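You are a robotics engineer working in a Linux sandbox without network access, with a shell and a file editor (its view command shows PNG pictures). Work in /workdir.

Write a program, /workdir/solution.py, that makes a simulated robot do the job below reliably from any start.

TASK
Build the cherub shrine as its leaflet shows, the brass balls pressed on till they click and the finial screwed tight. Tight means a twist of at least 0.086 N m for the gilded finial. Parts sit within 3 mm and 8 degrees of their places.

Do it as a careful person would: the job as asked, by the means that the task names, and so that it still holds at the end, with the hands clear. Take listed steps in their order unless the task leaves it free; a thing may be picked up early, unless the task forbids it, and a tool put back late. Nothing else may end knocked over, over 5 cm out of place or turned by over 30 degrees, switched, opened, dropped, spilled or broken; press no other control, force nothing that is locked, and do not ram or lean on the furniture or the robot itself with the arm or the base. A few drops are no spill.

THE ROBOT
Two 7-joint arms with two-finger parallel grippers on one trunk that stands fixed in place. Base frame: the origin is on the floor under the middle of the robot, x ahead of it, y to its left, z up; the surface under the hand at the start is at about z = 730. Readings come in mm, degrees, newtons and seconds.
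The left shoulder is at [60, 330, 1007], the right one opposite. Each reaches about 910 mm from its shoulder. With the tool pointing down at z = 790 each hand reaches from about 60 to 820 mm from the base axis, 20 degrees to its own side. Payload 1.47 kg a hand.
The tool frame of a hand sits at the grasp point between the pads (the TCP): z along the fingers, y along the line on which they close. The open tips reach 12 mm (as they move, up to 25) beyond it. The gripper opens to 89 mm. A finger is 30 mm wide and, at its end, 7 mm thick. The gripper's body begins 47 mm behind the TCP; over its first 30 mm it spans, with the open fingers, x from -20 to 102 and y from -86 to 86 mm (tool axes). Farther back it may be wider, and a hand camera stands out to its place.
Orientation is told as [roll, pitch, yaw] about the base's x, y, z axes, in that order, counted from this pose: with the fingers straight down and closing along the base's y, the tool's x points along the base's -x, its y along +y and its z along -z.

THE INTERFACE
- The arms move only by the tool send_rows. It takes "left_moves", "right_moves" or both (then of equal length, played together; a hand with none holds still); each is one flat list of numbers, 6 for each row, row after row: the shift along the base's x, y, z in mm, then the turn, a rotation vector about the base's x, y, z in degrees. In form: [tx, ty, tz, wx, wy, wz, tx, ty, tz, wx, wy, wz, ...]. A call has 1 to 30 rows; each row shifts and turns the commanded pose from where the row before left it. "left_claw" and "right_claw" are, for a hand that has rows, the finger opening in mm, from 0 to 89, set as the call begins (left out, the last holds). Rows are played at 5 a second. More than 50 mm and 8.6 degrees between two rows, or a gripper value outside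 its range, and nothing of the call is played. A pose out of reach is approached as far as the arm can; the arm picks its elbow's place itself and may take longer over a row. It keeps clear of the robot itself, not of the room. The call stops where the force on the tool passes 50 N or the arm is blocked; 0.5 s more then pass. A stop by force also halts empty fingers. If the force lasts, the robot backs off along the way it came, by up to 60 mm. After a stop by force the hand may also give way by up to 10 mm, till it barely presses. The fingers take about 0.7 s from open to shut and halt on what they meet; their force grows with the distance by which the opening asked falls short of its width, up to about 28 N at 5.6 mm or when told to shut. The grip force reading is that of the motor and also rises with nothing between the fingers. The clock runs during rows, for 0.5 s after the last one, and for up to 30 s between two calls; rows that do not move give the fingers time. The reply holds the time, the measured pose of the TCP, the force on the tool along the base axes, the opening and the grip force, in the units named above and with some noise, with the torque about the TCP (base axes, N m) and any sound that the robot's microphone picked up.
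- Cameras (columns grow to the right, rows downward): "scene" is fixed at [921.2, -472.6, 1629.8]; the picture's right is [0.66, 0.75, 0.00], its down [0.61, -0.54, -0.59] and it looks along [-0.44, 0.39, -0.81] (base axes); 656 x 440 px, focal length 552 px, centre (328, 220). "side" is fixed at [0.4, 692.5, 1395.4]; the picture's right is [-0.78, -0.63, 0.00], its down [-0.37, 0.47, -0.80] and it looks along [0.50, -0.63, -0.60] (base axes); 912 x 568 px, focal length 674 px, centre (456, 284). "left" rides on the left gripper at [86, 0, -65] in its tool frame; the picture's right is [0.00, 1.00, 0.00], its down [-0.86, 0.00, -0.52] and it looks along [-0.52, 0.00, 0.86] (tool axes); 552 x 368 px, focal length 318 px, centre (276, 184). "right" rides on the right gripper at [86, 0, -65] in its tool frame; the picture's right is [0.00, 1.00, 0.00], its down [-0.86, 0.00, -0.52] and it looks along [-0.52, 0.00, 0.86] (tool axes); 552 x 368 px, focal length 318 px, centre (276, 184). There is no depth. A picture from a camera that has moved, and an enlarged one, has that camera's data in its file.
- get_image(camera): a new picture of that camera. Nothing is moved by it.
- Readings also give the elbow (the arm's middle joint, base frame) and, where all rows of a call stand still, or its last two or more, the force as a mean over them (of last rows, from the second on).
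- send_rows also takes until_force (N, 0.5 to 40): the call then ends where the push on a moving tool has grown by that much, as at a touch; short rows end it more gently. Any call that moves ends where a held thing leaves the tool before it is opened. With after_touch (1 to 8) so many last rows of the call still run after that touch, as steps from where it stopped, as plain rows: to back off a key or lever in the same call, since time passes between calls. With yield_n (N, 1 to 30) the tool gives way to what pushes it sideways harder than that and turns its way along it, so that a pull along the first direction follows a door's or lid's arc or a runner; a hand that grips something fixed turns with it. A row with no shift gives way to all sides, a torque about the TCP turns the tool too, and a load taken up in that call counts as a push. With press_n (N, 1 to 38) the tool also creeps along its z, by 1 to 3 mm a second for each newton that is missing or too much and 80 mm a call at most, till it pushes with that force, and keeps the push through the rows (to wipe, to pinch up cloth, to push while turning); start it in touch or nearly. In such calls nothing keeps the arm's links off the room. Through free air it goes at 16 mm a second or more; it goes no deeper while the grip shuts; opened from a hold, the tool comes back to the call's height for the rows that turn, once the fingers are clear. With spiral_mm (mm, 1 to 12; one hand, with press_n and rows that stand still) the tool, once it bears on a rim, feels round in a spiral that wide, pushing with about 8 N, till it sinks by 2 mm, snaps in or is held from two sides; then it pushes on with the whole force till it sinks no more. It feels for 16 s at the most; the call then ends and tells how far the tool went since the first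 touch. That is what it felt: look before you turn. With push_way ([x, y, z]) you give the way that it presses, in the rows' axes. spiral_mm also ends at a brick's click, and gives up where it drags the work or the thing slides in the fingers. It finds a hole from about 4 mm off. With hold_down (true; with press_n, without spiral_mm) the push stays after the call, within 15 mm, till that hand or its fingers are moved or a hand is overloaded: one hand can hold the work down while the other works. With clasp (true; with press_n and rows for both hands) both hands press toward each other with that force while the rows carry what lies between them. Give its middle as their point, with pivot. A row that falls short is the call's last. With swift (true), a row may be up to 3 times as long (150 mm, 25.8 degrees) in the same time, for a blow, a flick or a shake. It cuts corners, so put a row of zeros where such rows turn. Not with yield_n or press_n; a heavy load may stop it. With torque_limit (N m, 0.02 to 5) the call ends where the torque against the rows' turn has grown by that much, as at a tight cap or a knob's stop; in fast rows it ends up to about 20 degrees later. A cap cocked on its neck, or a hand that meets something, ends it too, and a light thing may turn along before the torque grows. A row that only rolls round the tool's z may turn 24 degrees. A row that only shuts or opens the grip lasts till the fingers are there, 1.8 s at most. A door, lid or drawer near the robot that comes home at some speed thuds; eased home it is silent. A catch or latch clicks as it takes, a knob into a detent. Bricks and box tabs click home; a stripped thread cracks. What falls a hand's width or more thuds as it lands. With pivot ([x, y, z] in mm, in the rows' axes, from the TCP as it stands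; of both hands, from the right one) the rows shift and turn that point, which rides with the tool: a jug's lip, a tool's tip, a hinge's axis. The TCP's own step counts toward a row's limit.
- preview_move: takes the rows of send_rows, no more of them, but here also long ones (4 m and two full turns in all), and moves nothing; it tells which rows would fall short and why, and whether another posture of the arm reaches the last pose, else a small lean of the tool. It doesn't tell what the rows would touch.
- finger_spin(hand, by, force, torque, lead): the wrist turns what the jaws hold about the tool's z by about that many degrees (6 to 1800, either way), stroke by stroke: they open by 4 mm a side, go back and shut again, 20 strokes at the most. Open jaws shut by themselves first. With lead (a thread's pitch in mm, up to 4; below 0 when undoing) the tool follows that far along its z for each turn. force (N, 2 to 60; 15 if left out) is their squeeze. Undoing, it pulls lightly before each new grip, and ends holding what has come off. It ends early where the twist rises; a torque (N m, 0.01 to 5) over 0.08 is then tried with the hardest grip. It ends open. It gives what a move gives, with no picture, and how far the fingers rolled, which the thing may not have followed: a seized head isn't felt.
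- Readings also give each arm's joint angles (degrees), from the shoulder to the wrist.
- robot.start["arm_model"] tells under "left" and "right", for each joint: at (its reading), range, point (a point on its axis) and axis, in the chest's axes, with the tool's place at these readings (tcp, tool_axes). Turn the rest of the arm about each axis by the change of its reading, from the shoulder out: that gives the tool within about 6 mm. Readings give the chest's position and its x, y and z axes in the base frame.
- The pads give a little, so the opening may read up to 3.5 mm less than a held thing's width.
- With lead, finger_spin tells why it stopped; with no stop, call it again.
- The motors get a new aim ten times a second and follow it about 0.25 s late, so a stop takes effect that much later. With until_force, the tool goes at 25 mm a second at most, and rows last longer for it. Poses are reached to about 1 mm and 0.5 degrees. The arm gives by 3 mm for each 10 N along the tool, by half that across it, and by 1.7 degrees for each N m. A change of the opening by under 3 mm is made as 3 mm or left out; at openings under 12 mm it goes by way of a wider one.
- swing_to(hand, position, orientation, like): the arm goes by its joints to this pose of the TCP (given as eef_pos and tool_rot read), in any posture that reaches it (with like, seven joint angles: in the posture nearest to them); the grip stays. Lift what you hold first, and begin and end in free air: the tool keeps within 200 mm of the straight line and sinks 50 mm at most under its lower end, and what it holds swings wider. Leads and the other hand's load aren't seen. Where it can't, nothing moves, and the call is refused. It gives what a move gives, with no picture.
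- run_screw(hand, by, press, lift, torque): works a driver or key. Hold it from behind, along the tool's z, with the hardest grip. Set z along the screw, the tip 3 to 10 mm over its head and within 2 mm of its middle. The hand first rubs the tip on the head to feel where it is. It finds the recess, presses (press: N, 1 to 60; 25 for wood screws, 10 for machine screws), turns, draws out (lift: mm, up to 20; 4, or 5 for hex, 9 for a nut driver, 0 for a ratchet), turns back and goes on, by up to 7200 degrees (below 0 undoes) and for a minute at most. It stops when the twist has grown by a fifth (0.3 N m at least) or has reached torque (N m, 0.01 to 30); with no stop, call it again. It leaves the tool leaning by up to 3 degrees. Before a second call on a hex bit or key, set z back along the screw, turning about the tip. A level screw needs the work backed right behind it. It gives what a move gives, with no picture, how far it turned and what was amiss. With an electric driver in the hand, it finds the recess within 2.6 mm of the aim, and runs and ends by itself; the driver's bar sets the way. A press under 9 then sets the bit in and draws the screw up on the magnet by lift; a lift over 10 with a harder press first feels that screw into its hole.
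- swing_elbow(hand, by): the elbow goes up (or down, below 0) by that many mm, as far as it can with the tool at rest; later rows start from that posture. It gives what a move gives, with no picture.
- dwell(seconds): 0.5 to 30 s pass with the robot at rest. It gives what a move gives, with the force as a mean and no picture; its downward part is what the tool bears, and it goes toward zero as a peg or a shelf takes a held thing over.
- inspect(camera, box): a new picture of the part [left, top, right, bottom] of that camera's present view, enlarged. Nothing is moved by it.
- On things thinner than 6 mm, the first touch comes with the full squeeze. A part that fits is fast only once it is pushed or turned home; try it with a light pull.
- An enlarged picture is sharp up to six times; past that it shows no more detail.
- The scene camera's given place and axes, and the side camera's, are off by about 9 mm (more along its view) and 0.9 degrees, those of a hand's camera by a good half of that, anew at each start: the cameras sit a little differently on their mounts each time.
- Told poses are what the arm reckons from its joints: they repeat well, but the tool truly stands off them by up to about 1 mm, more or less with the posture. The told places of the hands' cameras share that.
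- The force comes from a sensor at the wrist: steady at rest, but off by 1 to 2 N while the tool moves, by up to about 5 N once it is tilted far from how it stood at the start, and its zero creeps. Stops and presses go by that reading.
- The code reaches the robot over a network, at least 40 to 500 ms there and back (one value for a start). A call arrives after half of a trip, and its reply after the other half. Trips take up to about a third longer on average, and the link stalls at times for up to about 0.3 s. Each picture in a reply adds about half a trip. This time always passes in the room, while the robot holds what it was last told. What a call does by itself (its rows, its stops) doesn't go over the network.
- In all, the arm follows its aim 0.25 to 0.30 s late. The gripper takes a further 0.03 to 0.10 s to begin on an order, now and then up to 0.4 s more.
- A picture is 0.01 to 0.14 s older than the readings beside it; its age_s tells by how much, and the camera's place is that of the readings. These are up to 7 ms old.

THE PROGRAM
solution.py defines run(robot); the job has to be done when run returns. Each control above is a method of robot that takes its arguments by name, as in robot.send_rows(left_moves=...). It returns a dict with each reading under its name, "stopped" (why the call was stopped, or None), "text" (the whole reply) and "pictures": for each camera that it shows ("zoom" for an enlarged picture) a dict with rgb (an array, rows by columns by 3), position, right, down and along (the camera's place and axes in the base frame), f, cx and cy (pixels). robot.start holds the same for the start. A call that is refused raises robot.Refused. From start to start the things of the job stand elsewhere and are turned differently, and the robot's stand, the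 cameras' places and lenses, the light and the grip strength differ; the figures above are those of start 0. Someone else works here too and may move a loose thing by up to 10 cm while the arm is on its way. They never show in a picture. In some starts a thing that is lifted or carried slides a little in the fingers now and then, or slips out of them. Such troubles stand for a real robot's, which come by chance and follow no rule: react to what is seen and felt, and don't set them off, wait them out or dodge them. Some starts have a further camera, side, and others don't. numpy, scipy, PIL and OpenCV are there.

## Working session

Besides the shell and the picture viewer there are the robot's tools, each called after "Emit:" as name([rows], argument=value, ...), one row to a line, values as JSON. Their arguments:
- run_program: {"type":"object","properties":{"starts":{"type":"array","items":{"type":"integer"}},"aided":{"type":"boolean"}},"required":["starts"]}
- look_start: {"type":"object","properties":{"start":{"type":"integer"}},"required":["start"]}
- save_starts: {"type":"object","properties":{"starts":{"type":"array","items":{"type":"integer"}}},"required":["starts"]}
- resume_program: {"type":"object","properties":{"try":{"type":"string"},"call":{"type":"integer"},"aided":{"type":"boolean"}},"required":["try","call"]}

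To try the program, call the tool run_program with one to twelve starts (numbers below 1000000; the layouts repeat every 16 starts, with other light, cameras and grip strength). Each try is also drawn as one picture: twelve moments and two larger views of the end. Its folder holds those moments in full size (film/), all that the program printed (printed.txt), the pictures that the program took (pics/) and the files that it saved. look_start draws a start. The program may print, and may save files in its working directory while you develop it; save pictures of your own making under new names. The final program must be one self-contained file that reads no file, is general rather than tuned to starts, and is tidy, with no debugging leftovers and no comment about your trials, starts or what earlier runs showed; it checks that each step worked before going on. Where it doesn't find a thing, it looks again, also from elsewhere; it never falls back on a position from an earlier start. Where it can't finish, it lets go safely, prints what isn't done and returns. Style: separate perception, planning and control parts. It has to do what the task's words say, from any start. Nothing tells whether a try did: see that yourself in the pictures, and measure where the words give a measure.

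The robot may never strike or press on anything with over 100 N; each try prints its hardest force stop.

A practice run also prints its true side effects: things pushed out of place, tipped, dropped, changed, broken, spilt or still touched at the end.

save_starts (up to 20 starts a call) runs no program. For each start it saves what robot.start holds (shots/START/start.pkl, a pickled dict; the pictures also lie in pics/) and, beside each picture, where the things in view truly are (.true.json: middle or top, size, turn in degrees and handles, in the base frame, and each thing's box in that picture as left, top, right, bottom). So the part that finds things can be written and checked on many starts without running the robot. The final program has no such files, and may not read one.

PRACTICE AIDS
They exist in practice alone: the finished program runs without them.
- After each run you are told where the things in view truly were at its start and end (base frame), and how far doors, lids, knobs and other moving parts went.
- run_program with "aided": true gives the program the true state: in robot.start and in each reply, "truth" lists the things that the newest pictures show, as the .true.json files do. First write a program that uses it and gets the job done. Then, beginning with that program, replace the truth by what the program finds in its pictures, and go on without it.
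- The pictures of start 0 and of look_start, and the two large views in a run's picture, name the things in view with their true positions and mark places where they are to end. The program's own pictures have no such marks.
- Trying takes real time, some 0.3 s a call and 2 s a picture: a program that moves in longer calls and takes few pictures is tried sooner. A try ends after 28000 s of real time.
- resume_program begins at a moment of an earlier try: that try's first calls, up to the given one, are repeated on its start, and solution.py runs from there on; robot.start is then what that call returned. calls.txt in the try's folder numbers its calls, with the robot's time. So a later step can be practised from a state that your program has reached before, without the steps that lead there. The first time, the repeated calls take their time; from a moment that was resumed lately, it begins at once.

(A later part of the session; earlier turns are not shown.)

```bash
cd /workdir; cat src/35_find.py src/40_scene.py
```

```text
# ---------------------------------------------------------------------------
# Perception: finding things by their colour and outline
# ---------------------------------------------------------------------------

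TABLE_HUE = np.array([-0.245, -0.2])
COLOURS = ("table", "board", "brass", "red", "white", "dark", "gilded", "print")


def hues_of(view):
    """How red, how yellow and how bright each pixel is, as logarithms."""
    red, green, blue = cv2.split(np.log(cv2.GaussianBlur(view.rgb.astype(np.float32), (0, 0), 1) + 8))
    return red - green, (red + green) / 2 - blue, np.maximum(red, green)


def colour_cast(view):
    """The board's hue in a picture that shows much of it and of the table."""
    bins = np.linspace(-0.6, 0.8, 141)
    counts = ndimage.gaussian_filter(np.histogram2d(*map(np.ravel, hues_of(view)[:2]), bins)[0], 1.5)
    paired = counts * ndimage.shift(counts, -100 * TABLE_HUE, order=1)
    return bins[list(np.unravel_index(paired.argmax(), paired.shape))] + 0.005


@lru_cache(maxsize=64)
def colours_of(view):
    """For each pixel, one bit for each of the COLOURS that it has."""
    red, yellow, bright = hues_of(view)
    red, yellow = red - view.cast[0], yellow - view.cast[1]
    green, tan = red < -0.18, np.hypot(red, yellow) < 0.05
    ground = (bright + 0.2 * green)[green | tan]
    bright = bright - (np.percentile(ground[::9], 70) if len(ground) > 5000 else np.percentile(bright, 97))
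    table, board = green & (bright > -1), tan & (bright > -0.7)
    cog = (red > 0.12) & (red > 0.55 * yellow)
    brass = (yellow > 0.15 - 0.2 * np.minimum(bright, 0)) & ~cog
    white = (yellow < -0.045) & (bright > -0.25) & ~green
    dark = ((bright < -0.65) | (yellow < -0.17) & (bright < -0.25)) & ~(table | brass | cog)
    glare = (bright > 0.15) & ~(white | green)
    masks = (table, board, brass, cog | glare & ~brass, white, dark, dark | brass | glare, ~(table | board))
    return sum(mask.astype(np.uint8) << bit for bit, mask in enumerate(masks))


class Carving:
    """For the points of a grid over the table: in what share of the views each has a colour.

    Views in which a known body covers the point are left out.
    """

    def __init__(self, views, bodies, low, high, cell):
        self.views, self.low, self.cell = views, np.array(low, float), cell
        self.size = tuple(int(cells) + 1 for cells in (high - self.low) / cell)
        self.grid = self.low + cell * np.dstack(np.meshgrid(*map(np.arange, self.size)))
        self._images = [cv2.merge([colours_of(view), self._cover(view, bodies)]) for view in views]
        self._layers = {}

    @staticmethod
    def _cover(view, bodies):
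        """For each pixel, up to which height over the table a known body hides things."""
        cover = np.zeros(view.rgb.shape[:2], np.uint8)
        hulls = [transform(body.pose, hull) for body in (*bodies, *view.hiders) for hull in body.shape.hulls]
        for hull in sorted(hulls, key=lambda hull: hull[:, 2].max()):
            outline = cv2.convexHull(np.clip(view.project(hull), -9000, 9000).astype(np.int32))
            height = float(np.clip(hull[:, 2].max() - TABLE_HEIGHT, 0, 255))
            cv2.fillConvexPoly(cover, outline, height)
            cv2.polylines(cover, [outline], True, height, 4)
        return cover

    def layer(self, colour, z):
        height = round((z - TABLE_HEIGHT) / (1.5 * self.cell)) * 1.5 * self.cell
        if (colour, height) not in self._layers:
            hits, seen = np.zeros((2, *self.size[::-1]), np.uint8)
            plane = np.array([(self.cell, 0, self.low[0]), (0, self.cell, self.low[1]),
                              (0, 0, TABLE_HEIGHT + height), (0, 0, 1)])
            for view, image in zip(self.views, self._images):
                lens = np.c_[view.focal * np.eye(3, 2), (*view.centre, 1)]
                colours, cover = cv2.split(cv2.warpPerspective(
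                    image, lens @ inverse(view.pose)[:3] @ plane, self.size,
                    flags=cv2.INTER_NEAREST | cv2.WARP_INVERSE_MAP, borderValue=(0, 255)))
                free = cover <= int(np.clip(height - 2, 0, 254))
                seen += free
                hits += free & (colours >> COLOURS.index(colour))
            self._layers[colour, height] = hits / (seen + np.float32(0.2))
        return self._layers[colour, height]

    def share(self, colour, places, offsets):
        """For each place, the mean share of a colour at offsets from it (their z is absolute)."""
        cells = np.rint((places + offsets[:, None, :2] - self.low) / self.cell).astype(int)
        cells = np.clip(cells, 0, np.subtract(self.size, 1)) @ (1, self.size[0])
        return np.mean([self.layer(colour, z).take(row) for z, row in zip(offsets[:, 2], cells)], axis=0)


def resting(kind, rest):
    """The pose of a part that rests on the plane z = 0, its middle over the origin."""
    body = Body(kind.shape, turn(*rest))
    return shift(*-body.middle[:2], -body.corners[:, 2].min()) @ body.pose


@lru_cache(maxsize=None)
def template(kind, rest):
    """Points on top of a resting part, near its outline, and points in the air just beside it."""
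    body = Body(kind.shape, resting(kind, rest))
    high = body.bounds[1]
    step = 0.7 * (high[0] * high[1]) ** 0.25
    places = np.dstack(np.meshgrid(*[np.arange(-count, count + 1) * step for count in high[:2] // step + 3]))
    points = np.c_[places.reshape(-1, 2), np.full(places.size // 2, high[2])]
    falling = np.arange(len(points))
    while len(falling):
        room = body.distance(points[falling])
        points[falling, 2] -= np.maximum(room, 0) + 0.5
        falling = falling[(room > 0) & (points[falling, 2] > 0)]
    tops = points[:, 2].reshape(places.shape[:2])
    away, nearest = ndimage.distance_transform_edt(tops <= 0, return_indices=True)
    within = ndimage.distance_transform_edt(tops > 0)
    points = np.dstack([places, tops[tuple(nearest)]])
    return [np.random.default_rng(0).permutation(points[(depth > 0) & (depth < most)])[:70]
            for depth, most in ((within, 3), (away, 2))]


def distance_to(bodies, points):
    return np.min([body.distance(points, 30) for body in bodies], axis=0, initial=np.inf)


def proposals(carving, kind, levels, allowed, yaws, least=0.28):
    """Poses at which a part would account for the colours seen, with scores up to 1.

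    `allowed` tells for points on a level whether the part could rest there.
    """
    found = []
    for rest, level in itertools.product(kind.rests, levels):
        on, beside = template(kind, rest)
        patch = int(np.ptp(on[:, :2], axis=0).mean() * 0.7 / carving.cell) | 1
        seeds = cv2.blur(carving.layer(kind.colour, level + np.median(on[:, 2])), (patch, patch)) > 0.3
        places = carving.grid[seeds]
        places = places[allowed(np.c_[places, np.full(len(places), level)])]
        if not len(places):
            continue
        for yaw in [0] if kind.round and rest in (STANDING, UPENDED) else yaws:
            pose = shift(z=level) @ turn(z=yaw)
            scores = (carving.share(kind.colour, places, transform(pose, on))
                      - 0.8 * carving.share(kind.colour, places, transform(pose, beside)))
            while scores.max() > least:
                place = places[scores.argmax()]
                found.append((scores.max(), Thing(kind.shape, shift(*place) @ pose @ resting(kind, rest), kind)))
                scores[length(places - place) < kind.shape.radius] = 0
    return found


@dataclass(eq=False)
class Thing(Body):
    """A body of a known kind, and how well the pictures bore it out."""

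    kind: Kind
    support: float = 1.0

    def at(self, pose):
        return replace(self, pose=pose)

    @property
    def foot(self):
        """The corners of its underside."""
        return self.corners[self.shape.corners[:, 2] < 0.1]

    def angle_to(self, pose):
        """By how much it is turned from a pose, as far as that can be told."""
        if not self.kind.round:
            return length(turn_between(self.pose, pose))
        angle = angle_between(self.pose[:3, 2], pose[:3, 2])
        return min(angle, 180 - angle) if self.kind.reversible else angle

    def reversed(self):
        """The same thing the other way round, in which it is most easily mistaken."""
        axis = self.pose[:3, 0] if self.kind.round and abs(self.pose[2, 2]) > 0.9 else UP
        return self.at(turned(self.pose, 180 * axis, self.middle))

    def is_like(self, other):
        swing = np.radians(self.angle_to(other.pose)) * self.shape.radius
        return self.kind is other.kind and max(swing, length(self.middle - other.middle)) < 10


def best_views(body, views, hiders, count):
    """The views that show most of a body, from different places."""
    points = body.corners[::len(body.shape.corners) // 40 + 1]
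    points = body.middle + 0.8 * (points - body.middle)
    shares = [view.visible(points, hiders).mean() for view in views]
    ranked = sorted(zip(shares, views), key=lambda pair: -pair[0] ** 2 / pair[1].pixel_size(body.middle))
    return [view for share, view in ranked if share > 0.1][:count]


def recognise(guesses, views, hiders, reach):
    """Fits each guess and gives the one that the edges bear out best, with its fit."""
    def fitted(thing, reach, views):
        swivel = np.degrees(reach / thing.shape.radius)
        lean = 0 if abs(thing.pose[2, 2]) > 0.999 else swivel / 2
        result = fit(thing, views, [reach, reach, 0.3, lean, lean, swivel], reach, hiders, count=160)
        return replace(thing, pose=result.pose, support=result.support), result

    guesses = [*guesses, *[guess.at(guess.pose @ turn(z=TOOTH / 2)) for guess in guesses if guess.kind is COG]]
    rough = sorted((fitted(guess, reach, views[:3]) for guess in guesses), key=lambda pair: -pair[1].evidence)
    return max((fitted(thing, 0.7 * reach, views) for thing, _ in rough[:3]), key=lambda pair: pair[1].evidence)


def find(proposed, views, bodies, reach, most=np.inf, rejected=None):
    """Tries proposals against the pictures' edges, the likeliest first, and gives the things found.

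    What the edges don't bear out is added to `rejected`.
    """
    proposed = sorted(proposed, key=lambda pair: -pair[0])
    things = []
    while proposed and len(things) < most:
        top, first = proposed[0]
        here = [length((thing.middle - first.middle)[:2]) < 0.7 * first.shape.radius for _, thing in proposed]
        guesses = []
        for score, thing in itertools.compress(proposed, here):
            if score > 0.7 * top and not any(map(thing.is_like, guesses)):
                guesses.append(thing)
        proposed = [pair for pair, near in zip(proposed, here) if not near]
        hiders = [*bodies, *things]
        shown = best_views(first, views, hiders, 3 if first.shape.radius < 60 else 6)
        thing, result = recognise(guesses, shown, hiders, reach)
        if result.support > max(0.25, 0.78 - top) and result.extent > 4 * thing.shape.radius:
            things.append(thing)
            room = thing.distance(np.reshape([other.middle for _, other in proposed], (-1, 3)))
            proposed = list(itertools.compress(proposed, room > 7))
        elif rejected is not None:
            rejected.append(first)
    return things
# ---------------------------------------------------------------------------
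# Perception: what stands where
# ---------------------------------------------------------------------------

LEVELS = (TABLE_HEIGHT, TABLE_HEIGHT + BOARD_THICKNESS)


def camera_mount(shots):
    """Where a hand's camera truly sits on it, from pictures of its fingers at known gaps."""
    poses, weights = [], []
    for view, gap in shots:
        body = Body(joined(fingers(gap, shape=FINGER)), np.eye(4))
        for reach in (5, 2, 0.4):
            result = fit(body, [view.from_tool(CAMERA)], [3, 3, 3, 0.6, 0.6, 0.6], reach, count=700)
            body.pose = result.pose
        poses.append(np.r_[result.pose[:3, 3], turn_between(np.eye(4), result.pose)])
        weights.append(result.support ** 4)
    mean = np.average(poses, 0, weights)
    return inverse(shift(*mean[:3]) @ turn(*mean[3:])) @ CAMERA


def find_bench(down, ahead):
    """The scene with its board and its leaflet, from views down and ahead; None if they don't show both."""
    carving = Carving(down, [], (100, -800), (1300, 800), 8)
    boards = proposals(carving, BOARD, LEVELS[:1], lambda points: points[:, 0] < 900, range(-20, 21, 4))
    for board in find(boards, down, [], 8, most=1):
        def behind(points):
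            return (abs(transform(inverse(board.pose), points)[:, :2] - (300, 0)) < (110, 300)).all(1)

        leaflets = proposals(carving, LEAFLET, LEVELS[:1], behind, range(-120, -59, 4), least=0.15)
        for leaflet in find(leaflets, down + ahead, [], 6, most=1):
            return Scene(board, leaflet)
    return None


def fit_held(held, view, gap, reach, inward=0.06):
    """A part's pose between the fingers, from a view in the tool's frame.

    It may have slid by about `reach` across the fingers and by about `inward` along them.
    A small part held by its faces is seen edge-on, which doesn't show how it is turned.
    """
    pads = (tip_reach(gap) - 5) * UP
    lean = 2.5 if held.kind is CASE or held.kind is DECK and gap < 40 else 0.3
    swing = 0.2 if held.kind in SMALL and gap < 10 else reach
    return fit(held, [view], [reach, 0.3, inward, lean, swing, lean], reach, pivot=pads, count=400)


class Scene:
    """The bench, the loose parts, and the shrine: its plinth and the parts seated so far.

    `doubts` are places where something was seen but not recognised.
    """

    def __init__(self, board, leaflet):
        self.board, self.leaflet = board, leaflet
        self.table, self.stands, self.wall = (Body(shape, board.pose) for shape in (TABLE, STANDS, WALL))
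        self.loose, self.shrine, self.doubts = [], [], []

    def bodies(self, without=()):
        bodies = (self.table, self.board, self.stands, self.wall, self.leaflet, *self.shrine, *self.loose)
        return [body for body in bodies if body not in without]

    def hiders(self, without=()):
        return self.bodies((self.table, self.wall, *without))

    def seat(self, step, like=None):
        """The step's part as it is to sit on the shrine; a round one is turned `like` a given part."""
        host = step.host if step.host < len(self.shrine) else 0
        pose = self.shrine[host].pose @ inverse(STEPS[host].seat) @ step.seat
        if like and step.kind.round:
            pose = pose @ turn(z=yaw_of(like.pose) - yaw_of(pose))
        return Thing(step.kind.shape, pose, step.kind)

    def target(self, step):
        """The step's part as it is to be let go."""
        seat = self.seat(step)
        return seat.at(shift(z=step.drop) @ seat.pose)

    def sunk(self, thing):
        """How far a part has to be lifted before it is free to move sideways."""
        seats = [self.seat(step) for step in STEPS[len(self.shrine):] if step.kind is thing.kind]
        at_seat = any(length((seat.middle - thing.middle)[:2]) < 10 for seat in seats)
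        return thing.kind.engagement if at_seat else STAND_DEPTH

    def surplus(self, held=()):
        """For each kind, how many more of it are known than the steps to come need."""
        counts = Counter(thing.kind for thing in (*self.loose, *held))
        counts.subtract(step.kind for step in STEPS[len(self.shrine):])
        return counts

    def move_host(self, host, pose):
        """Gives a part of the shrine a new pose and takes along what it carries."""
        motion = pose @ inverse(self.shrine[host].pose)
        self.shrine = [part.at(motion @ part.pose) if host in (0, number, STEPS[number].host) else part
                       for number, part in enumerate(self.shrine)]

    def follow_host(self, host, views, reaches):
        """Fits a part of the shrine anew and tells whether it is there."""
        thing = self.shrine[host]
        fits = [fit(thing, views, [reach, reach, 0, 0, 0, reach / 2], reach, self.hiders([thing]), count=500)
                for reach in reaches]
        best = max(fits, key=lambda result: result.support)
        if best.support > 0.3:
            self.move_host(host, best.pose)
        return best.support > 0.3

    def glance_at(self, seat, view):
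        """A part as it sits, if one view leaves no doubt that it is in its seat."""
        result = fit(seat, [view], [1, 1, 0, 0, 0, 1], 1.5, self.hiders())
        part = seat.at(result.pose)
        return part if result.support > 0.45 and length(part.middle - seat.middle) < 2 else None

    def examine(self, seat, views):
        """A part as views from several sides show it, in its seat or stuck above it."""
        hiders, engagement = self.hiders(), seat.kind.engagement
        fits = [fit(seat.at(shift(z=share * engagement) @ seat.pose), views, [reach] * 6, reach, hiders)
                for share, reach in ((0, 1.5), (0, 4), (0.5, 4), (1, 4))]
        best = max(fits, key=lambda result: result.support + 0.04 * (result is fits[0]))
        return replace(seat, pose=best.pose, support=best.support)

    def find_shrine(self, views):
        """Finds the shrine again after it has been moved and tells whether that worked."""
        plinth = self.shrine[0]
        whole = Kind("shrine", "gilded", joined([part.at(inverse(plinth.pose) @ part.pose) for part in self.shrine]))
        carving = Carving(views, [self.leaflet, *self.loose], plinth.middle[:2] - 260, plinth.middle[:2] + 260, 4)
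        proposed = proposals(carving, whole, LEVELS[1:], lambda points: length(points - plinth.middle) < 150,
                             yaw_of(plinth.pose) + np.arange(-48, 49, 6), least=0.2)
        proposed.append((0.4, Thing(whole.shape, plinth.pose, whole)))
        found = find(proposed, views, self.hiders(self.shrine), 5, most=1)
        if found:
            self.move_host(0, found[0].pose)
        return bool(found)

    def is_gone(self, thing, views):
        hiders = self.hiders([thing])
        _, result = recognise([thing], best_views(thing, views, hiders, 3), hiders, 2)
        return result.extent > 4 * thing.shape.radius and result.support < 0.22

    def take_stock(self, views, centre, radius):
        """Within a radius of a point: forgets the loose parts that are gone and finds those not yet known."""
        def within(points):
            return length((points - centre)[..., :2]) < radius

        def allowed(points):
            return (within(points) & (distance_to(floors, points - 2 * UP) < 4) & (self.wall.distance(points) > 40)
                    & (distance_to(self.hiders([self.stands]), points + 4 * UP) > -2.5))

        self.loose = [thing for thing in self.loose if not (within(thing.middle) and self.is_gone(thing, views))]
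        self.doubts = [doubt for doubt in self.doubts if not within(doubt.middle)]
        for kind, pose in IN_STANDS:
            guess = Thing(kind.shape, self.board.pose @ pose, kind)
            if within(guess.middle) and self.surplus()[kind] < 0 and not any(map(guess.is_like, self.loose)):
                self.loose += find([(0.38, guess)], views, self.hiders(), 4)
        floors = [self.table, self.board, *[part for part in self.shrine if part.kind in FLOORS]]
        levels = LEVELS + tuple(part.pose[2, 3] + height for part in floors[2:] for height in FLOORS[part.kind])
        low, high = self.table.bounds
        low, high = np.maximum(low - 80, centre - radius - 120)[:2], np.minimum(high + 80, centre + radius + 120)[:2]
        for kinds, cell, turns in ((LARGE, 4, 10), (SMALL, 2, 20)):
            surplus = self.surplus()
            kinds = [kind for kind in kinds if surplus[kind] < 0 or kind.colour == "brass" and kind in surplus]
            carving = Carving(views, [self.leaflet, *self.shrine, *self.loose], low, high, cell)
            proposed = [pair for kind in kinds
                        for pair in proposals(carving, kind, levels, allowed, range(0, 360, turns))]
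            self.loose += find(proposed, views, self.hiders(), 1.25 * cell, rejected=self.doubts)
        self.doubts = [doubt for doubt in self.doubts if self.table.distance(doubt.middle[None] - 200 * UP)[0] < -40]
        plinths = [thing for thing in self.loose if thing.kind is PLINTH]
        if plinths:
            self.shrine = [max(plinths, key=lambda thing: thing.support)]
            self.loose = [thing for thing in self.loose if thing not in plinths]
```

```bash
cd /workdir; cat src/55_grasp.py src/75_look.py
```

```text
# ---------------------------------------------------------------------------
# Planning: grasps, and the moves that bring a part to its seat
# ---------------------------------------------------------------------------

TILTS = np.arange(-150, 151, 7.5)
STANDOFF = 70.0
LIFT = 30.0
REGRASP_COST = 25.0


@dataclass(eq=False)
class Grasp:
    """The tool's pose in a part's frame, and the width that it holds."""

    tool: np.ndarray
    width: float
    cost: float

    @property
    def opening(self):
        return min(self.width + 11, WIDEST)


@lru_cache(maxsize=None)
def grasps_of(kind):
    grasps = []
    for grip in kind.grips:
        pads = [(0, depth) for depth in grip.depths] + [(side * aside, grip.depths[-1]) for aside in grip.asides for side in SIDES]
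        for flip, (aside, depth) in itertools.product([0] if kind.round else [0, 180], pads):
            tools = (shift(*grip.centre) @ turn(*grip.turned) @ turn(z=flip) @ DOWN @ [turn(y=tilt) for tilt in TILTS]
                     @ shift(aside, 0, depth - tip_reach(grip.width)))
            room = clearance(carried_balls(tools, hand_balls(grip.width + 5)), [Body(kind.shape, np.eye(4))], 1)
            cost = grip.cost + 0.4 * (grip.depths[0] - depth + abs(aside))
            grasps += [Grasp(tool, grip.width, cost) for tool in tools[room > 0.7]]
    return grasps


def equivalents(thing):
    """The poses that a part can be said to have, given its symmetry and the panel's play in a slot."""
    if thing.kind is PANEL:
        return thing.pose @ [turned(np.eye(4), (lean, 0, 0), 100 * UP) for lean in (0, -2, 2)]
    if not thing.kind.round:
        return thing.pose[None]
    poses = []
    for pose in [thing.pose, thing.pose @ turned(np.eye(4), (180, 0, 0), thing.shape.middle)][:1 + thing.kind.reversible]:
        row, step = (0, 15) if abs(pose[2, 2]) > 0.9 else (2, 180)
        first = np.degrees(np.arctan2(pose[row, 1], pose[row, 0]))
        poses += [pose @ turn(z=first + spin) for spin in range(0, 360, step)]
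    return np.array(poses)


def leanings(thing):
    """The poses in which a part can be let go so that it comes to rest as it does.

    A round part may lean on its rim, since it rights itself.
    """
    if not thing.kind.round:
        return equivalents(thing)
    corners, most = thing.shape.corners, 24
    if abs(thing.pose[2, 2]) > 0.9:
        rim = corners[corners[:, 2] < 0.1, 0].max()
        most = min(most, 0.6 * np.degrees(np.arctan2(rim, thing.shape.middle[2])))
    under = np.r_[thing.middle[:2], thing.corners[:, 2].min()]
    poses = [turned(pose, side * most * pose[:3, 1], under) for side in (0, *SIDES) for pose in equivalents(thing)]
    return np.array([shift(z=under[2] - transform(pose, corners)[:, 2].min()) @ pose for pose in poses])


def robot_bodies(arm, arms):
    """What of the robot is in an arm's way while the other arm rests."""
    return [TRUNK] + [each.column for each in arms] + [each.parked for each in arms if each is not arm]


def strain(spare):
    """The cost of coming near the end of an arm's range."""
    return np.where(spare > 3, 60 / np.clip(spare, 3, 30) - 2, np.inf)


def access(arm, kind, poses, bodies, sunk):
    """For each grasp of a part: the least cost of the arm's holding it at one of the poses, and the tool's pose.

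    The hand comes or goes along its fingers when empty. With the part it goes straight up or
    down, at least as far as the part is `sunk` into its seat.
    """
    grasps = grasps_of(kind)
    askew = abs(abs(poses[:, 2, 2]) - abs(poses[0, 2, 2])) > 1e-4
    tools = poses @ np.array([grasp.tool for grasp in grasps])[:, None]
    openings = np.repeat([grasp.opening for grasp in grasps], tools.shape[1])
    flat = tools.reshape(-1, 4, 4)
    lean = angle_between(flat[:, :3, 2], -UP)
    spares, rooms, stance = np.full(len(flat), 90.0), np.where(lean < 65, 8.0, 0), np.zeros((len(flat), 7))
    for back, up in ((0, 0), (STANDOFF, 0), (0, sunk + LIFT), (0, sunk + 3), (10, 0), (30, 0)):
        live = np.flatnonzero((rooms > 0.8) & (spares > 3))
        poses = shift(z=up) @ flat[live] @ shift(z=-back)
        if max(back, up - sunk) > 10:
            poses = arm.within_reach(poses)
        postures, spare = arm.postures(poses)
        if not back + up:
            stance[live] = postures
        spares[live] = np.minimum(spares[live], spare * (abs(postures - stance[live]).max(1) < 45))
        for opening in set(openings[live]):
            same = (openings[live] == opening) & (spares[live] > 3)
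            balls = np.concatenate([carried_balls(poses[same], hand_balls(opening)), arm.balls(postures[same])], 1)
            room = clearance(balls, bodies, 8) if back + up else 8.0 * (clearance(balls, bodies, 1) > 0.8)
            rooms[live[same]] = np.minimum(rooms[live[same]], room)
    costs = np.where(rooms > 0.8, 0.1 * lean + strain(spares) + 24 / np.maximum(rooms, 0.8) - 3, np.inf)
    costs = costs.reshape(tools.shape[:2]) + 3 * askew
    return costs.min(1), tools[range(len(tools)), costs.argmin(1)]


@dataclass
class Move:
    """One arm takes a part and leaves it as `goal`."""

    cost: float
    arm: Arm
    thing: Thing
    goal: Thing
    grasp: Grasp
    pick: np.ndarray
    place: np.ndarray


NO_MOVE = Move(np.inf, *[None] * 6)


def free_places(scene, thing, count):
    """Places on the board, apart from each other, with room to set a part down and take it again."""
    margin = 0.7 * thing.shape.radius + 25
    axes = [np.arange(-half + margin, half - margin, 12) for half in BOARD.shape.high[:2]]
    places = transform(scene.board.pose, np.stack(np.meshgrid(*axes, 0), -1).reshape(-1, 3))
    others = scene.hiders([scene.board, thing])
    room = np.min([body.distance(places + 8 * UP, 1) for body in others], axis=0) - 0.8 * thing.shape.radius
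    others += [scene.seat(step) for step in STEPS[len(scene.shrine):]]
    headroom = np.min([body.distance(places + 120 * UP, 1) for body in others], axis=0)
    merits = np.minimum(room, 50) + 0.4 * np.minimum(headroom, 150) - 0.08 * length(places[:, :2] - (470, 0))
    merits[room < 12] = -np.inf
    chosen = []
    while len(chosen) < count and np.isfinite(merits.max()):
        chosen.append(places[merits.argmax()])
        merits[length(places - chosen[-1]) < 110] = -np.inf
    return chosen


class Planner:
    """Finds the moves that bring a part to a seat, in the scene as it stands."""

    def __init__(self, scene, arms, seat=None):
        self.scene, self.arms, self.seat, self._known = scene, arms, seat, {}

    def _access(self, arm, part, thing, variants):
        if (arm, thing, variants) not in self._known:
            bodies = self.scene.bodies([part]) + robot_bodies(arm, self.arms)
            costs, tools = access(arm, thing.kind, variants(thing), bodies, self.scene.sunk(thing))
            if thing is self.seat:
                lean = angle_between(tools[:, :3, 2], -UP)
                costs += 0.012 * lean ** 2
                off_axis = length((tools[:, :3, 3] - thing.middle)[:, :2])
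                most = {FINIAL: 2, BALL: 16, CASE: 16}.get(thing.kind, np.inf)
                costs[np.maximum(lean, off_axis) > most] = np.inf
            self._known[arm, thing, variants] = costs, tools
        return self._known[arm, thing, variants]

    def holding(self, holder, part, grasp):
        """Takes note that an arm holds a part already."""
        for arm in self.arms:
            costs = [0 if arm is holder and other is grasp else np.inf for other in grasps_of(part.kind)]
            self._known[arm, part, equivalents] = np.array(costs), [None] * len(costs)

    def move(self, part, start, goal):
        """The cheapest single move of a part from one pose to another."""
        grasps, moves = grasps_of(part.kind), []
        for arm in self.arms:
            taking, picks = self._access(arm, part, start, equivalents)
            leaving, places = self._access(arm, part, goal, equivalents if goal is self.seat else leanings)
            costs = taking + leaving + [grasp.cost for grasp in grasps]
            best = costs.argmin()
            moves.append(Move(costs[best], arm, start, goal, grasps[best], picks[best], places[best]))
        return min(moves, key=lambda move: move.cost)

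    def stopovers(self, part, rest):
        """The part as it could be set down on the way."""
        yaws = [0] if part.kind.round and rest == STANDING else range(0, 360, 45)
        return [part.at(shift(*place) @ turn(z=yaw) @ resting(part.kind, rest))
                for place in free_places(self.scene, part, 3) for yaw in yaws]

    def move_aside(self, part):
        """The cheapest move that leaves a part on a free place."""
        goals = [goal for rest in {STANDING, *part.kind.rests} - {UPENDED} for goal in self.stopovers(part, rest)]
        return min((self.move(part, part, goal) for goal in goals), key=lambda move: move.cost, default=NO_MOVE)

    def first_move(self, parts):
        """The first move on the cheapest way of any of the parts to the seat, with the whole way's cost."""
        remaining = {self.seat: 0.0}

        def onward(part, start):
            moves = [self.move(part, start, goal) for goal, cost in remaining.items() if np.isfinite(cost)]
            moves = [replace(move, cost=move.cost + remaining[move.goal]) for move in moves]
            return min(moves, key=lambda move: move.cost)

        lying = LYING if self.seat.kind.round or parts[0].pose[2, 1] > 0 else ON_ITS_BACK
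        rests = [rest for rest in (STANDING, lying) if rest in self.seat.kind.rests]
        for hops, rest in enumerate((*rests, None), 1):
            best = min((onward(part, part) for part in parts), key=lambda move: move.cost)
            if best.cost < hops * (REGRASP_COST + 8) or rest is None:
                return best
            remaining.update({stopover: REGRASP_COST + onward(best.thing, stopover).cost
                              for stopover in self.stopovers(best.thing, rest)})


def one_of_pair(scene, arms, pair):
    """Of two like parts for the next two steps, the one to use first so that the other can follow."""
    def cost_of(order):
        future, cost = copy.copy(scene), 0
        for part in order:
            seat = future.seat(STEPS[len(future.shrine)])
            cost += min(Planner(future, arms, seat).first_move([part]).cost, 2000 if part is order[0] else 1000)
            future.shrine, future.loose = [*future.shrine, seat], [each for each in future.loose if each is not part]
        return cost

    return min(pair, pair[::-1], key=cost_of)[0]


def tool_for(held, goal, near):
    """The tool's pose, close to `near`, that brings a part held in its frame to a goal."""
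    if not held.kind.round:
        return goal.pose @ inverse(held.pose)
    axis, wanted = (near @ held.pose)[:3, 2], goal.pose[:3, 2]
    tool = turned(near, unit(np.cross(axis, wanted)) * angle_between(axis, wanted))
    return shift(*goal.middle - transform(tool, held.middle)) @ tool
# ---------------------------------------------------------------------------
# Control: getting about and looking for things
# ---------------------------------------------------------------------------

QUARTERS = [(left, top, left + 288, top + 192) for top in (0, 176) for left in (0, 264)]
ROUND_THE_BOARD = [(-110, 120), (-110, 360), (130, 360), (110, 120),
                   (110, -120), (110, -330), (-110, -330), (-110, -120)]
ROUND_THE_TABLE = [(0, -240), (-100, -480), (130, -480), (200, -220), (0, 0), (-150, 0),
                   (200, 0), (200, 240), (0, 240), (0, 420)]
SURVEY_DISTANCES = (400, 330, 470)


class Workplace:
    """The two hands and what they know of the scene. One hand works at a time while the other rests."""

    def __init__(self, robot):
        link = Link(robot)
        self.hands = {hand.arm: hand for hand in (Hand(link, "left"), Hand(link, "right"))}
        self.scene, self.vain_hunts = None, 0

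    def obstacles(self, hand):
        return self.scene.bodies() + robot_bodies(hand.arm, self.hands)

    def travel(self, hand, goal):
        load = load_balls(hand.gap, hand.held)
        poses = route(hand.arm, hand.reading("joint angles"), goal, load, self.obstacles(hand))
        if poses is None:
            hand.arm.shun(goal)
            raise Setback(f"the {hand.side} arm has no clear way")
        for pose in poses:
            hand.swing(pose)

    def park(self, hand):
        if length(hand.way_to(hand.arm.rest)) > 10:
            self.travel(hand, hand.arm.rest)

    def go(self, hand, goal):
        for other in self.hands.values():
            if other is not hand:
                self.park(other)
        if length(hand.way_to(goal)) > 2:
            self.travel(hand, goal)
            hand.settle()

    def get_ready(self):
        """Calibrates the cameras on the fingers and finds the bench."""
        ahead, down = [], []
        for hand in self.hands.values():
            hand.swing(shift(400, 170 * hand.arm.outward, 1180) @ DOWN @ turn(y=-40))
        for hand in self.hands.values():
            shots = []
            for gap, box in ((60, (96, 128, 456, 368)), (25, (141, 188, 411, 368))):
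                hand.set_gap(gap)
                shots.append((hand.view(box), hand.gap))
            hand.mount = camera_mount(shots)
            ahead.append(hand.view())
        for x, y, z in ((330, 170, 1180), (380, 260, 1230), (300, 120, 1250)):
            for hand in self.hands.values():
                hand.slide(shift(x, y * hand.arm.outward, z) @ DOWN, claw=15)
                hand.settle()
                down.append(hand.view())
                hand.cast = down[-1].cast = colour_cast(down[-1])
            self.scene = find_bench(down, ahead)
            if self.scene:
                return
        raise Setback("the board and the leaflet aren't in sight")

    def look_at(self, point, distance, earlier=(), boxes=(None,)):
        options = {hand: viewpoint(arm, hand.reading("joint angles"), point, distance, hand_balls(WIDEST),
                                   self.obstacles(hand), earlier) for arm, hand in self.hands.items() if not hand.held}
        hand = min(options, key=lambda hand: options[hand][0] + 3 * (length(hand.way_to(hand.arm.rest)) < 10))
        cost, tool = options[hand]
        if np.isinf(cost):
            return []
        self.go(hand, tool)
        return [hand.view(box) for box in boxes]

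    def look_round(self, point, distance, count=3):
        """Views of a point from different sides."""
        views = []
        for _ in range(count):
            views += self.look_at(point, distance, [view.eye for view in views])
        return views

    def survey(self, stations, distance):
        views = []
        for station in stations:
            views += self.look_at(transform(self.scene.board.pose, (*station, 0)), distance, boxes=QUARTERS)
        for view in views:
            view.doubt = 0.6
        self.scene.take_stock(views, self.scene.board.middle, 800)

    def search(self, thing, radius):
        """Forgets a thing and looks closely at what lies round its place."""
        if thing in self.scene.loose:
            self.scene.loose.remove(thing)
        centre = np.r_[thing.middle[:2], LEVELS[1] + 0.5 * thing.shape.radius]
        self.scene.take_stock(self.look_round(centre, 170 + 0.8 * radius + 1.5 * thing.shape.radius), centre, radius)

    def surplus(self):
        return self.scene.surplus([hand.held for hand in self.hands.values() if hand.held])

    def review(self):
        """While parts are missing, looks closely at what may have been mistaken or passed over."""
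        visited = []
        while -self.surplus() and len(visited) < 7:
            surplus = self.surplus()
            colours = {kind.colour for kind in -surplus}
            large = any(kind in LARGE for kind in -surplus)
            suspects = sorted((thing for thing in self.scene.loose if surplus[thing.kind] > 0),
                              key=lambda thing: thing.support)
            suspects[2:2] = [doubt for doubt in self.scene.doubts
                             if doubt.kind.colour in colours or large and doubt.kind in LARGE][:3]
            suspects = [thing for thing in suspects if all(length(thing.middle - place) > 25 for place in visited)]
            if not suspects:
                break
            visited.append(suspects[0].middle)
            self.search(suspects[0], 50)

    def find_again(self, thing):
        """Finds a thing that has been moved or dropped."""
        if thing.kind is not PLINTH:
            self.search(thing, 170)
            self.review()
        elif not any(self.scene.find_shrine(self.look_round(thing.middle, distance)) for distance in (400, 480)):
            raise Setback("the shrine is nowhere to be seen", thing)

    def hunt(self, kind):
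        """Goes over the table till a part of a kind is known."""
        for stations in (ROUND_THE_BOARD, ROUND_THE_TABLE):
            self.survey(stations, SURVEY_DISTANCES[self.vain_hunts])
            self.review()
            if not -self.surplus():
                break
        if not any(thing.kind is kind for thing in (*self.scene.loose, *self.scene.shrine[:1])):
            self.vain_hunts += 1
            raise Setback(f"no {kind.name} is to be seen")
        self.vain_hunts = 0
```

```bash
cd /workdir; cat src/80_job.py
```

```text
# ---------------------------------------------------------------------------
# Control: taking and seating the parts, and the job as a whole
# ---------------------------------------------------------------------------

HOVER = 3.0
ENTERED = {step.kind: 0.35 * step.kind.engagement for step in STEPS} | {BALL: 4.5, FINIAL: 8.5}
PRESSES = (27, 38, 38, 38)
TIGHTENING = 0.11
LEAST_SCREWING = 1000
MOST_SETBACKS = 10


class Builder(Workplace):
    """Carries out the leaflet's steps.

    `setbacks` counts those of the present step, and `unchecked` is its part while that has been
    let go in its seat but hasn't been seen to sit there.
    """

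    def __init__(self, robot):
        super().__init__(robot)
        self.setbacks, self.unchecked, self.faults = 0, None, []

    def pick(self, hand, move):
        thing, scene, name = move.thing, self.scene, move.thing.kind.name
        self.go(hand, hand.beside(move.pick, back=STANDOFF))
        hand.set_gap(move.grasp.opening)
        view, hiders = hand.close_up(thing.corners), scene.hiders([thing])
        seen, result = recognise([thing], [view], hiders, 2)
        if seen.support < 0.3:
            raise Setback(f"the {name} isn't where it was", thing)
        other, rival = recognise([seen.reversed()], [view], hiders, 2)
        if rival.support > result.support + 0.08 and thing.kind in (BALL, CUP, CANDLE, DECK):
            scene.loose[scene.loose.index(thing)] = other
            raise Setback(f"the {name} lies the other way round")
        tool = min(equivalents(seen) @ move.grasp.tool, key=lambda tool: length(turn_between(tool, move.pick)))
        hand.slide(hand.beside(tool, back=50))
        hand.slide(hand.beside(tool, back=30), tool @ shift(z=-10), tool, pace=4, until_force=6)
        hand.must_be_at(tool, thing)
        hand.set_gap(0)
        if not max(move.grasp.width - 4, 1) < hand.gap < move.grasp.width + 2.5:
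            raise Setback(f"the fingers missed the {name}", thing)
        pose = shift(*(inverse(hand.tool) @ tool)[:3, 3] * (1, 0, 1)) @ inverse(move.grasp.tool)
        if thing.kind is COG:
            pose = pose @ turn(z=yaw_of(inverse(tool @ pose) @ seen.pose))
        hand.held, hand.grasp = seen.at(pose), move.grasp
        scene.loose.remove(thing)
        self.lift(hand, scene.sunk(seen))

    def lift(self, hand, sunk):
        tool = hand.tool
        hand.slide(shift(z=sunk + 3) @ tool, hand.beside(tool, up=sunk + LIFT), pace=7)

    def check_hold(self, hand):
        """Measures how the part sits between the fingers. A slide along them is hard to see and needs more proof."""
        held, gap = hand.held, hand.gap
        view = hand.close_up(hand.part.corners).from_tool(hand.mount, fingers(gap))
        steady, across = (fit_held(held, view, gap, reach) for reach in (1, 5))
        along = fit_held(held.at(fit_held(held, view, gap, 4, 4).pose), view, gap, 1.5, 4)
        proofs = (0, 0.02, 0.04 if self.setbacks % 2 else 0.25)
        best, _ = max(zip((steady, across, along), proofs), key=lambda pair: pair[0].support - pair[1])
        if best.support > 0.25:
            hand.held = held.at(best.pose)

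    def set_down(self, hand, move):
        self.go(hand, hand.beside(move.place, up=STAND_DEPTH + LIFT))
        self.check_hold(hand)
        above = shift(z=6) @ tool_for(hand.held, move.goal.at(move.place @ inverse(move.grasp.tool)), move.place)
        hand.slide(above)
        hand.must_be_at(above)
        hand.lower(9, 2.5)
        self.scene.loose.append(move.goal)
        hand.let_go()
        hand.back_off()

    def vantage(self, hand, above, step):
        """A pose that shows the shrine well, and the foot of a dark part against the bright board."""
        scene, rated = self.scene, []
        hosts = [scene.shrine[number] for number in {0, step.host} if not STEPS[number].kind.round]
        for tool in vantages(hand.arm, above, load_balls(hand.gap, hand.held), self.obstacles(hand)):
            view = hand.view_at(tool, hand.lens)
            merit = 1
            if step.kind in (CASE, PANEL, MEDALLION):
                foot = np.unique(transform(tool, hand.held.foot), axis=0)
                foot = foot[length(foot - view.eye).argsort()[:2]]
                foot = np.linspace(*foot, 5)
                backdrop = np.linspace(foot, view.on_level(view.project(foot), LEVELS[1]), 15).reshape(-1, 3)
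                merit = 0.5 + distance_to([scene.leaflet, *scene.shrine], backdrop).min() / 20
            merit = min(merit, *[firmness(host, view, scene.hiders([host]), above[:3, 3]) / 15 for host in hosts])
            if merit >= 1:
                return tool
            rated.append((merit, tool))
        return max(rated, key=lambda pair: pair[0])[1]

    def aim(self, hand, step, near):
        """Measures the part and its seat, and brings the one close above the other."""
        scene, kind = self.scene, step.kind
        self.go(hand, self.vantage(hand, hand.beside(near, up=kind.engagement + LIFT), step))
        views = [hand.view()]
        if not scene.follow_host(0, views, (1, 4)):
            raise Setback("the shrine isn't where it was", scene.shrine[0])
        self.check_hold(hand)
        if step.host:
            views.append(hand.close_up(scene.seat(step).foot + kind.engagement * UP, 40))
            scene.follow_host(step.host, views, (1, 3))
        home = tool_for(hand.held, scene.target(step), near)
        if length(hand.way_to(hand.beside(home, up=kind.engagement + LIFT))[:3]) > 20:
            self.travel(hand, hand.beside(home, up=kind.engagement + LIFT))
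        hand.slide(shift(z=kind.engagement + 9) @ home, pace=8)
        hand.settle()
        close = hand.close_up(np.r_[hand.part.foot, scene.seat(step).foot + kind.engagement * UP], 30)
        close.doubt = 0
        hand.held = hand.held.at(fit_held(hand.held, close.from_tool(hand.mount, fingers(hand.gap)), hand.gap, 0.3).pose)
        scene.follow_host(step.host, [*views, close], (0.6,))

    def peck(self, hand, home):
        """Lowers the part till it touches, lets a chamfer guide it, and gives its height over its seat."""
        kind = hand.held.kind

        def height():
            return -hand.way_to(home)[2]

        hand.lower(height() + 1.5, 7 if kind.round else 3)
        if kind.round and (landing := height()) > ENTERED[kind]:
            hand.push_down(5, rows=5, give=1)
            if ENTERED[kind] < height() < landing - 1.5:
                hand.lower(height() + 1.5, 7)
        return height()

    def insert(self, hand, step, near):
        """Lowers the part into its seat, trying further and further aside whenever it lands on the rim."""
        kind = step.kind
        home = tool_for(hand.held, self.scene.target(step), near)
        eye, foot = (hand.tool @ hand.mount)[:3, 3], hand.part.foot
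        sight = foot[length(foot - eye).argmin()] - eye
        # A foot far below the grip swings widely if the part has turned between the fingers.
        spread = np.cross(home[:3, 1], UP)[:2] * (1 + length(foot.mean(0) - hand.tool[:3, 3]) / 90), home[:2, 1]
        correction, asides = np.zeros(2), 3 if kind in LARGE else 7
        for number in (0, 0, *(np.arange(asides) + asides * self.setbacks) % 21 + 1):
            aside = 0.45 * np.sqrt(number) * np.exp(2.4j * number)
            offset = correction + np.dot((aside.real, aside.imag), spread)
            hand.align(shift(*offset, kind.engagement + HOVER) @ home)
            height = self.peck(hand, home)
            if height < ENTERED[kind]:
                return
            # The camera can't tell distances well, so a miss in height is a miss along its line of sight.
            correction = np.clip(height - kind.engagement, -4 if kind.round else -1, 4) * sight[:2] / sight[2]
            hand.slide(shift(z=max(kind.engagement - height, 0) + HOVER + 1) @ hand.tool, pace=3)
        raise Setback(f"the {kind.name} doesn't go into its seat")

    def press_on(self, hand, ball):
        """Presses a ball down with the shut fingertips, harder each time, and tells whether it has clicked."""
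        tool = hand.tool
        touching = shift(*ball.middle - transform(tool, (tip_reach(0) + 10) * UP)) @ tool
        hand.slide(tool @ shift(z=-20), shift(z=3) @ touching, pace=8)
        hand.set_gap(0)
        for force in PRESSES:
            hand.push_down(force)
            hand.push_down(1)
            sounds = " ".join(hand.link.heard)
            if sounds.rfind("snap") > sounds.rfind("pop"):
                return True
        return False

    def screw_on(self, hand):
        """Spins the finial down and tells whether it has come tight. If it binds early, it is started anew."""
        rolled = 0
        for _ in range(7):
            reply = hand.link.call("finger_spin", hand=hand.side, by=1440, torque=TIGHTENING, lead=1)
            rolled += reply["fingers rolled"]
            if "torque asked for" not in (reply["stopped"] or ""):
                continue
            if rolled > LEAST_SCREWING:
                return True
            hand.link.call("finger_spin", hand=hand.side, by=-rolled - 90, lead=-1)
            rolled = 0
        return False

    def seat(self, hand, step, near):
        """Puts the part in the hand into its seat and makes it fast if it is meant to be."""
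        scene, kind = self.scene, step.kind
        self.aim(hand, step, near)
        free_force = hand.reading("force")
        hand.link.heard.clear()
        self.insert(hand, step, near)
        hand.ease(free_force)
        part = hand.part
        tight = kind is FINIAL and self.screw_on(hand)
        self.unchecked = part
        hand.let_go()
        clicked = kind is BALL and self.press_on(hand, part)
        hand.back_off()
        seat = scene.seat(step, part)
        if tight or clicked:
            self.accept(seat)
        elif kind not in (BALL, FINIAL) and (seen := scene.glance_at(seat, hand.close_up(seat.corners))):
            self.accept(seen)

    def check_seat(self, step):
        """Looks from all round at the part that has been let go in its seat."""
        scene, kind, seat = self.scene, step.kind, self.scene.seat(step)
        views = self.look_round(seat.middle, 190 + 1.5 * seat.shape.radius)
        for host in sorted({0, step.host}):
            scene.follow_host(host, views, (1, 4))
        seat, self.unchecked = scene.seat(step, self.unchecked), None
        part = scene.examine(seat, views)
        if part.support < 0.3:
            raise Setback(f"the {kind.name} isn't in its seat", seat)
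        if length(part.middle - seat.middle) > (1.8 if kind is BALL else 3.5) or part.angle_to(seat.pose) > 7:
            scene.loose.append(part)
            raise Setback(f"the {kind.name} hasn't gone home")
        if kind is FINIAL:
            self.faults.append("tightening the finial")
        self.accept(part)

    def accept(self, part):
        self.scene.shrine.append(part)
        self.setbacks, self.unchecked = 0, None

    def put_aside(self, hand):
        """Sets the part in the hand down on a free place and gives it."""
        planner, part = Planner(self.scene, list(self.hands)), hand.part
        planner.holding(hand.arm, part, hand.grasp)
        move = planner.move_aside(part)
        if np.isinf(move.cost):
            raise Setback(f"there is no room to put the {part.kind.name} down")
        self.set_down(hand, move)
        return move.goal

    def do(self, step):
        """Brings a step's part into its seat, or one move nearer to it."""
        scene = self.scene
        holders = [hand for hand in self.hands.values() if hand.held]
        parts = [hand.part for hand in holders] or [thing for thing in scene.loose if thing.kind is step.kind]
        if self.unchecked:
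            return self.check_seat(step)
        if not parts:
            return self.hunt(step.kind)
        if step.kind is WING and len(parts) == 2 and not self.surplus()[WING]:
            parts = [one_of_pair(scene, list(self.hands), parts)]
        planner = Planner(scene, list(self.hands), scene.target(step))
        for hand in holders:
            planner.holding(hand.arm, parts[0], hand.grasp)
        move = planner.first_move(parts)
        if np.isinf(move.cost):
            for arm in self.hands:
                arm.shunned.clear()
            raise Setback(f"there is no way to bring the {step.kind.name} to its seat", None if holders else parts[0])
        hand = self.hands[move.arm]
        if not holders:
            self.pick(hand, move)
        if move.goal is planner.seat:
            return self.seat(hand, step, move.place)
        return self.set_down(hand, move)

    def get_clear(self):
        """Takes a hand that is in among the things back into free air."""
        for hand in self.hands.values():
            balls = carried_balls(hand.tool[None], load_balls(hand.gap, hand.held))
            if clearance(balls, self.scene.bodies(), MARGIN)[0] < 12:
                if hand.held:
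                    self.lift(hand, 0)
                else:
                    hand.set_gap(min(hand.gap + 8, WIDEST))
                    hand.back_off()

    def recover(self, setback):
        """Gets ready to go on after a setback. A part that keeps giving trouble is put down and looked at anew."""
        self.get_clear()
        if setback.lost:
            self.find_again(setback.lost)
        for hand in self.hands.values():
            if hand.held and STANDING in hand.held.kind.rests and self.setbacks % 3 == 0:
                part = self.put_aside(hand)
                if part.kind is not MEDALLION:  # Its faces look alike.
                    self.find_again(part)

    def build(self):
        setback = None
        while (done := len(self.scene.shrine)) < len(STEPS):
            try:
                if setback:
                    self.recover(setback)
                setback = None
                self.do(STEPS[done])
            except Setback as trouble:
                print(f"Step {done}: {trouble}.")
                setback, self.setbacks = trouble, self.setbacks + 1
                if self.setbacks > MOST_SETBACKS or self.vain_hunts == len(SURVEY_DISTANCES):
                    return

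    def finish(self):
        """Empties the hands and takes them away."""
        for _ in range(4):
            try:
                self.get_clear()
                for hand in sorted(self.hands.values(), key=lambda hand: not hand.held):
                    if hand.held:
                        self.put_aside(hand)
                    self.park(hand)
                return
            except Setback as trouble:
                print(f"While finishing: {trouble}.")


def run(robot):
    builder = Builder(robot)
    try:
        builder.get_ready()
        builder.build()
        builder.finish()
    except Setback as trouble:
        print(f"Stopped: {trouble}.")
    done = len(builder.scene.shrine) if builder.scene else 0
    undone = builder.faults + [f"seating the {step.kind.name}" for step in STEPS[max(done, 1):]]
    print(f"Not done: {', '.join(undone)}." if undone else "The shrine is built.")
```

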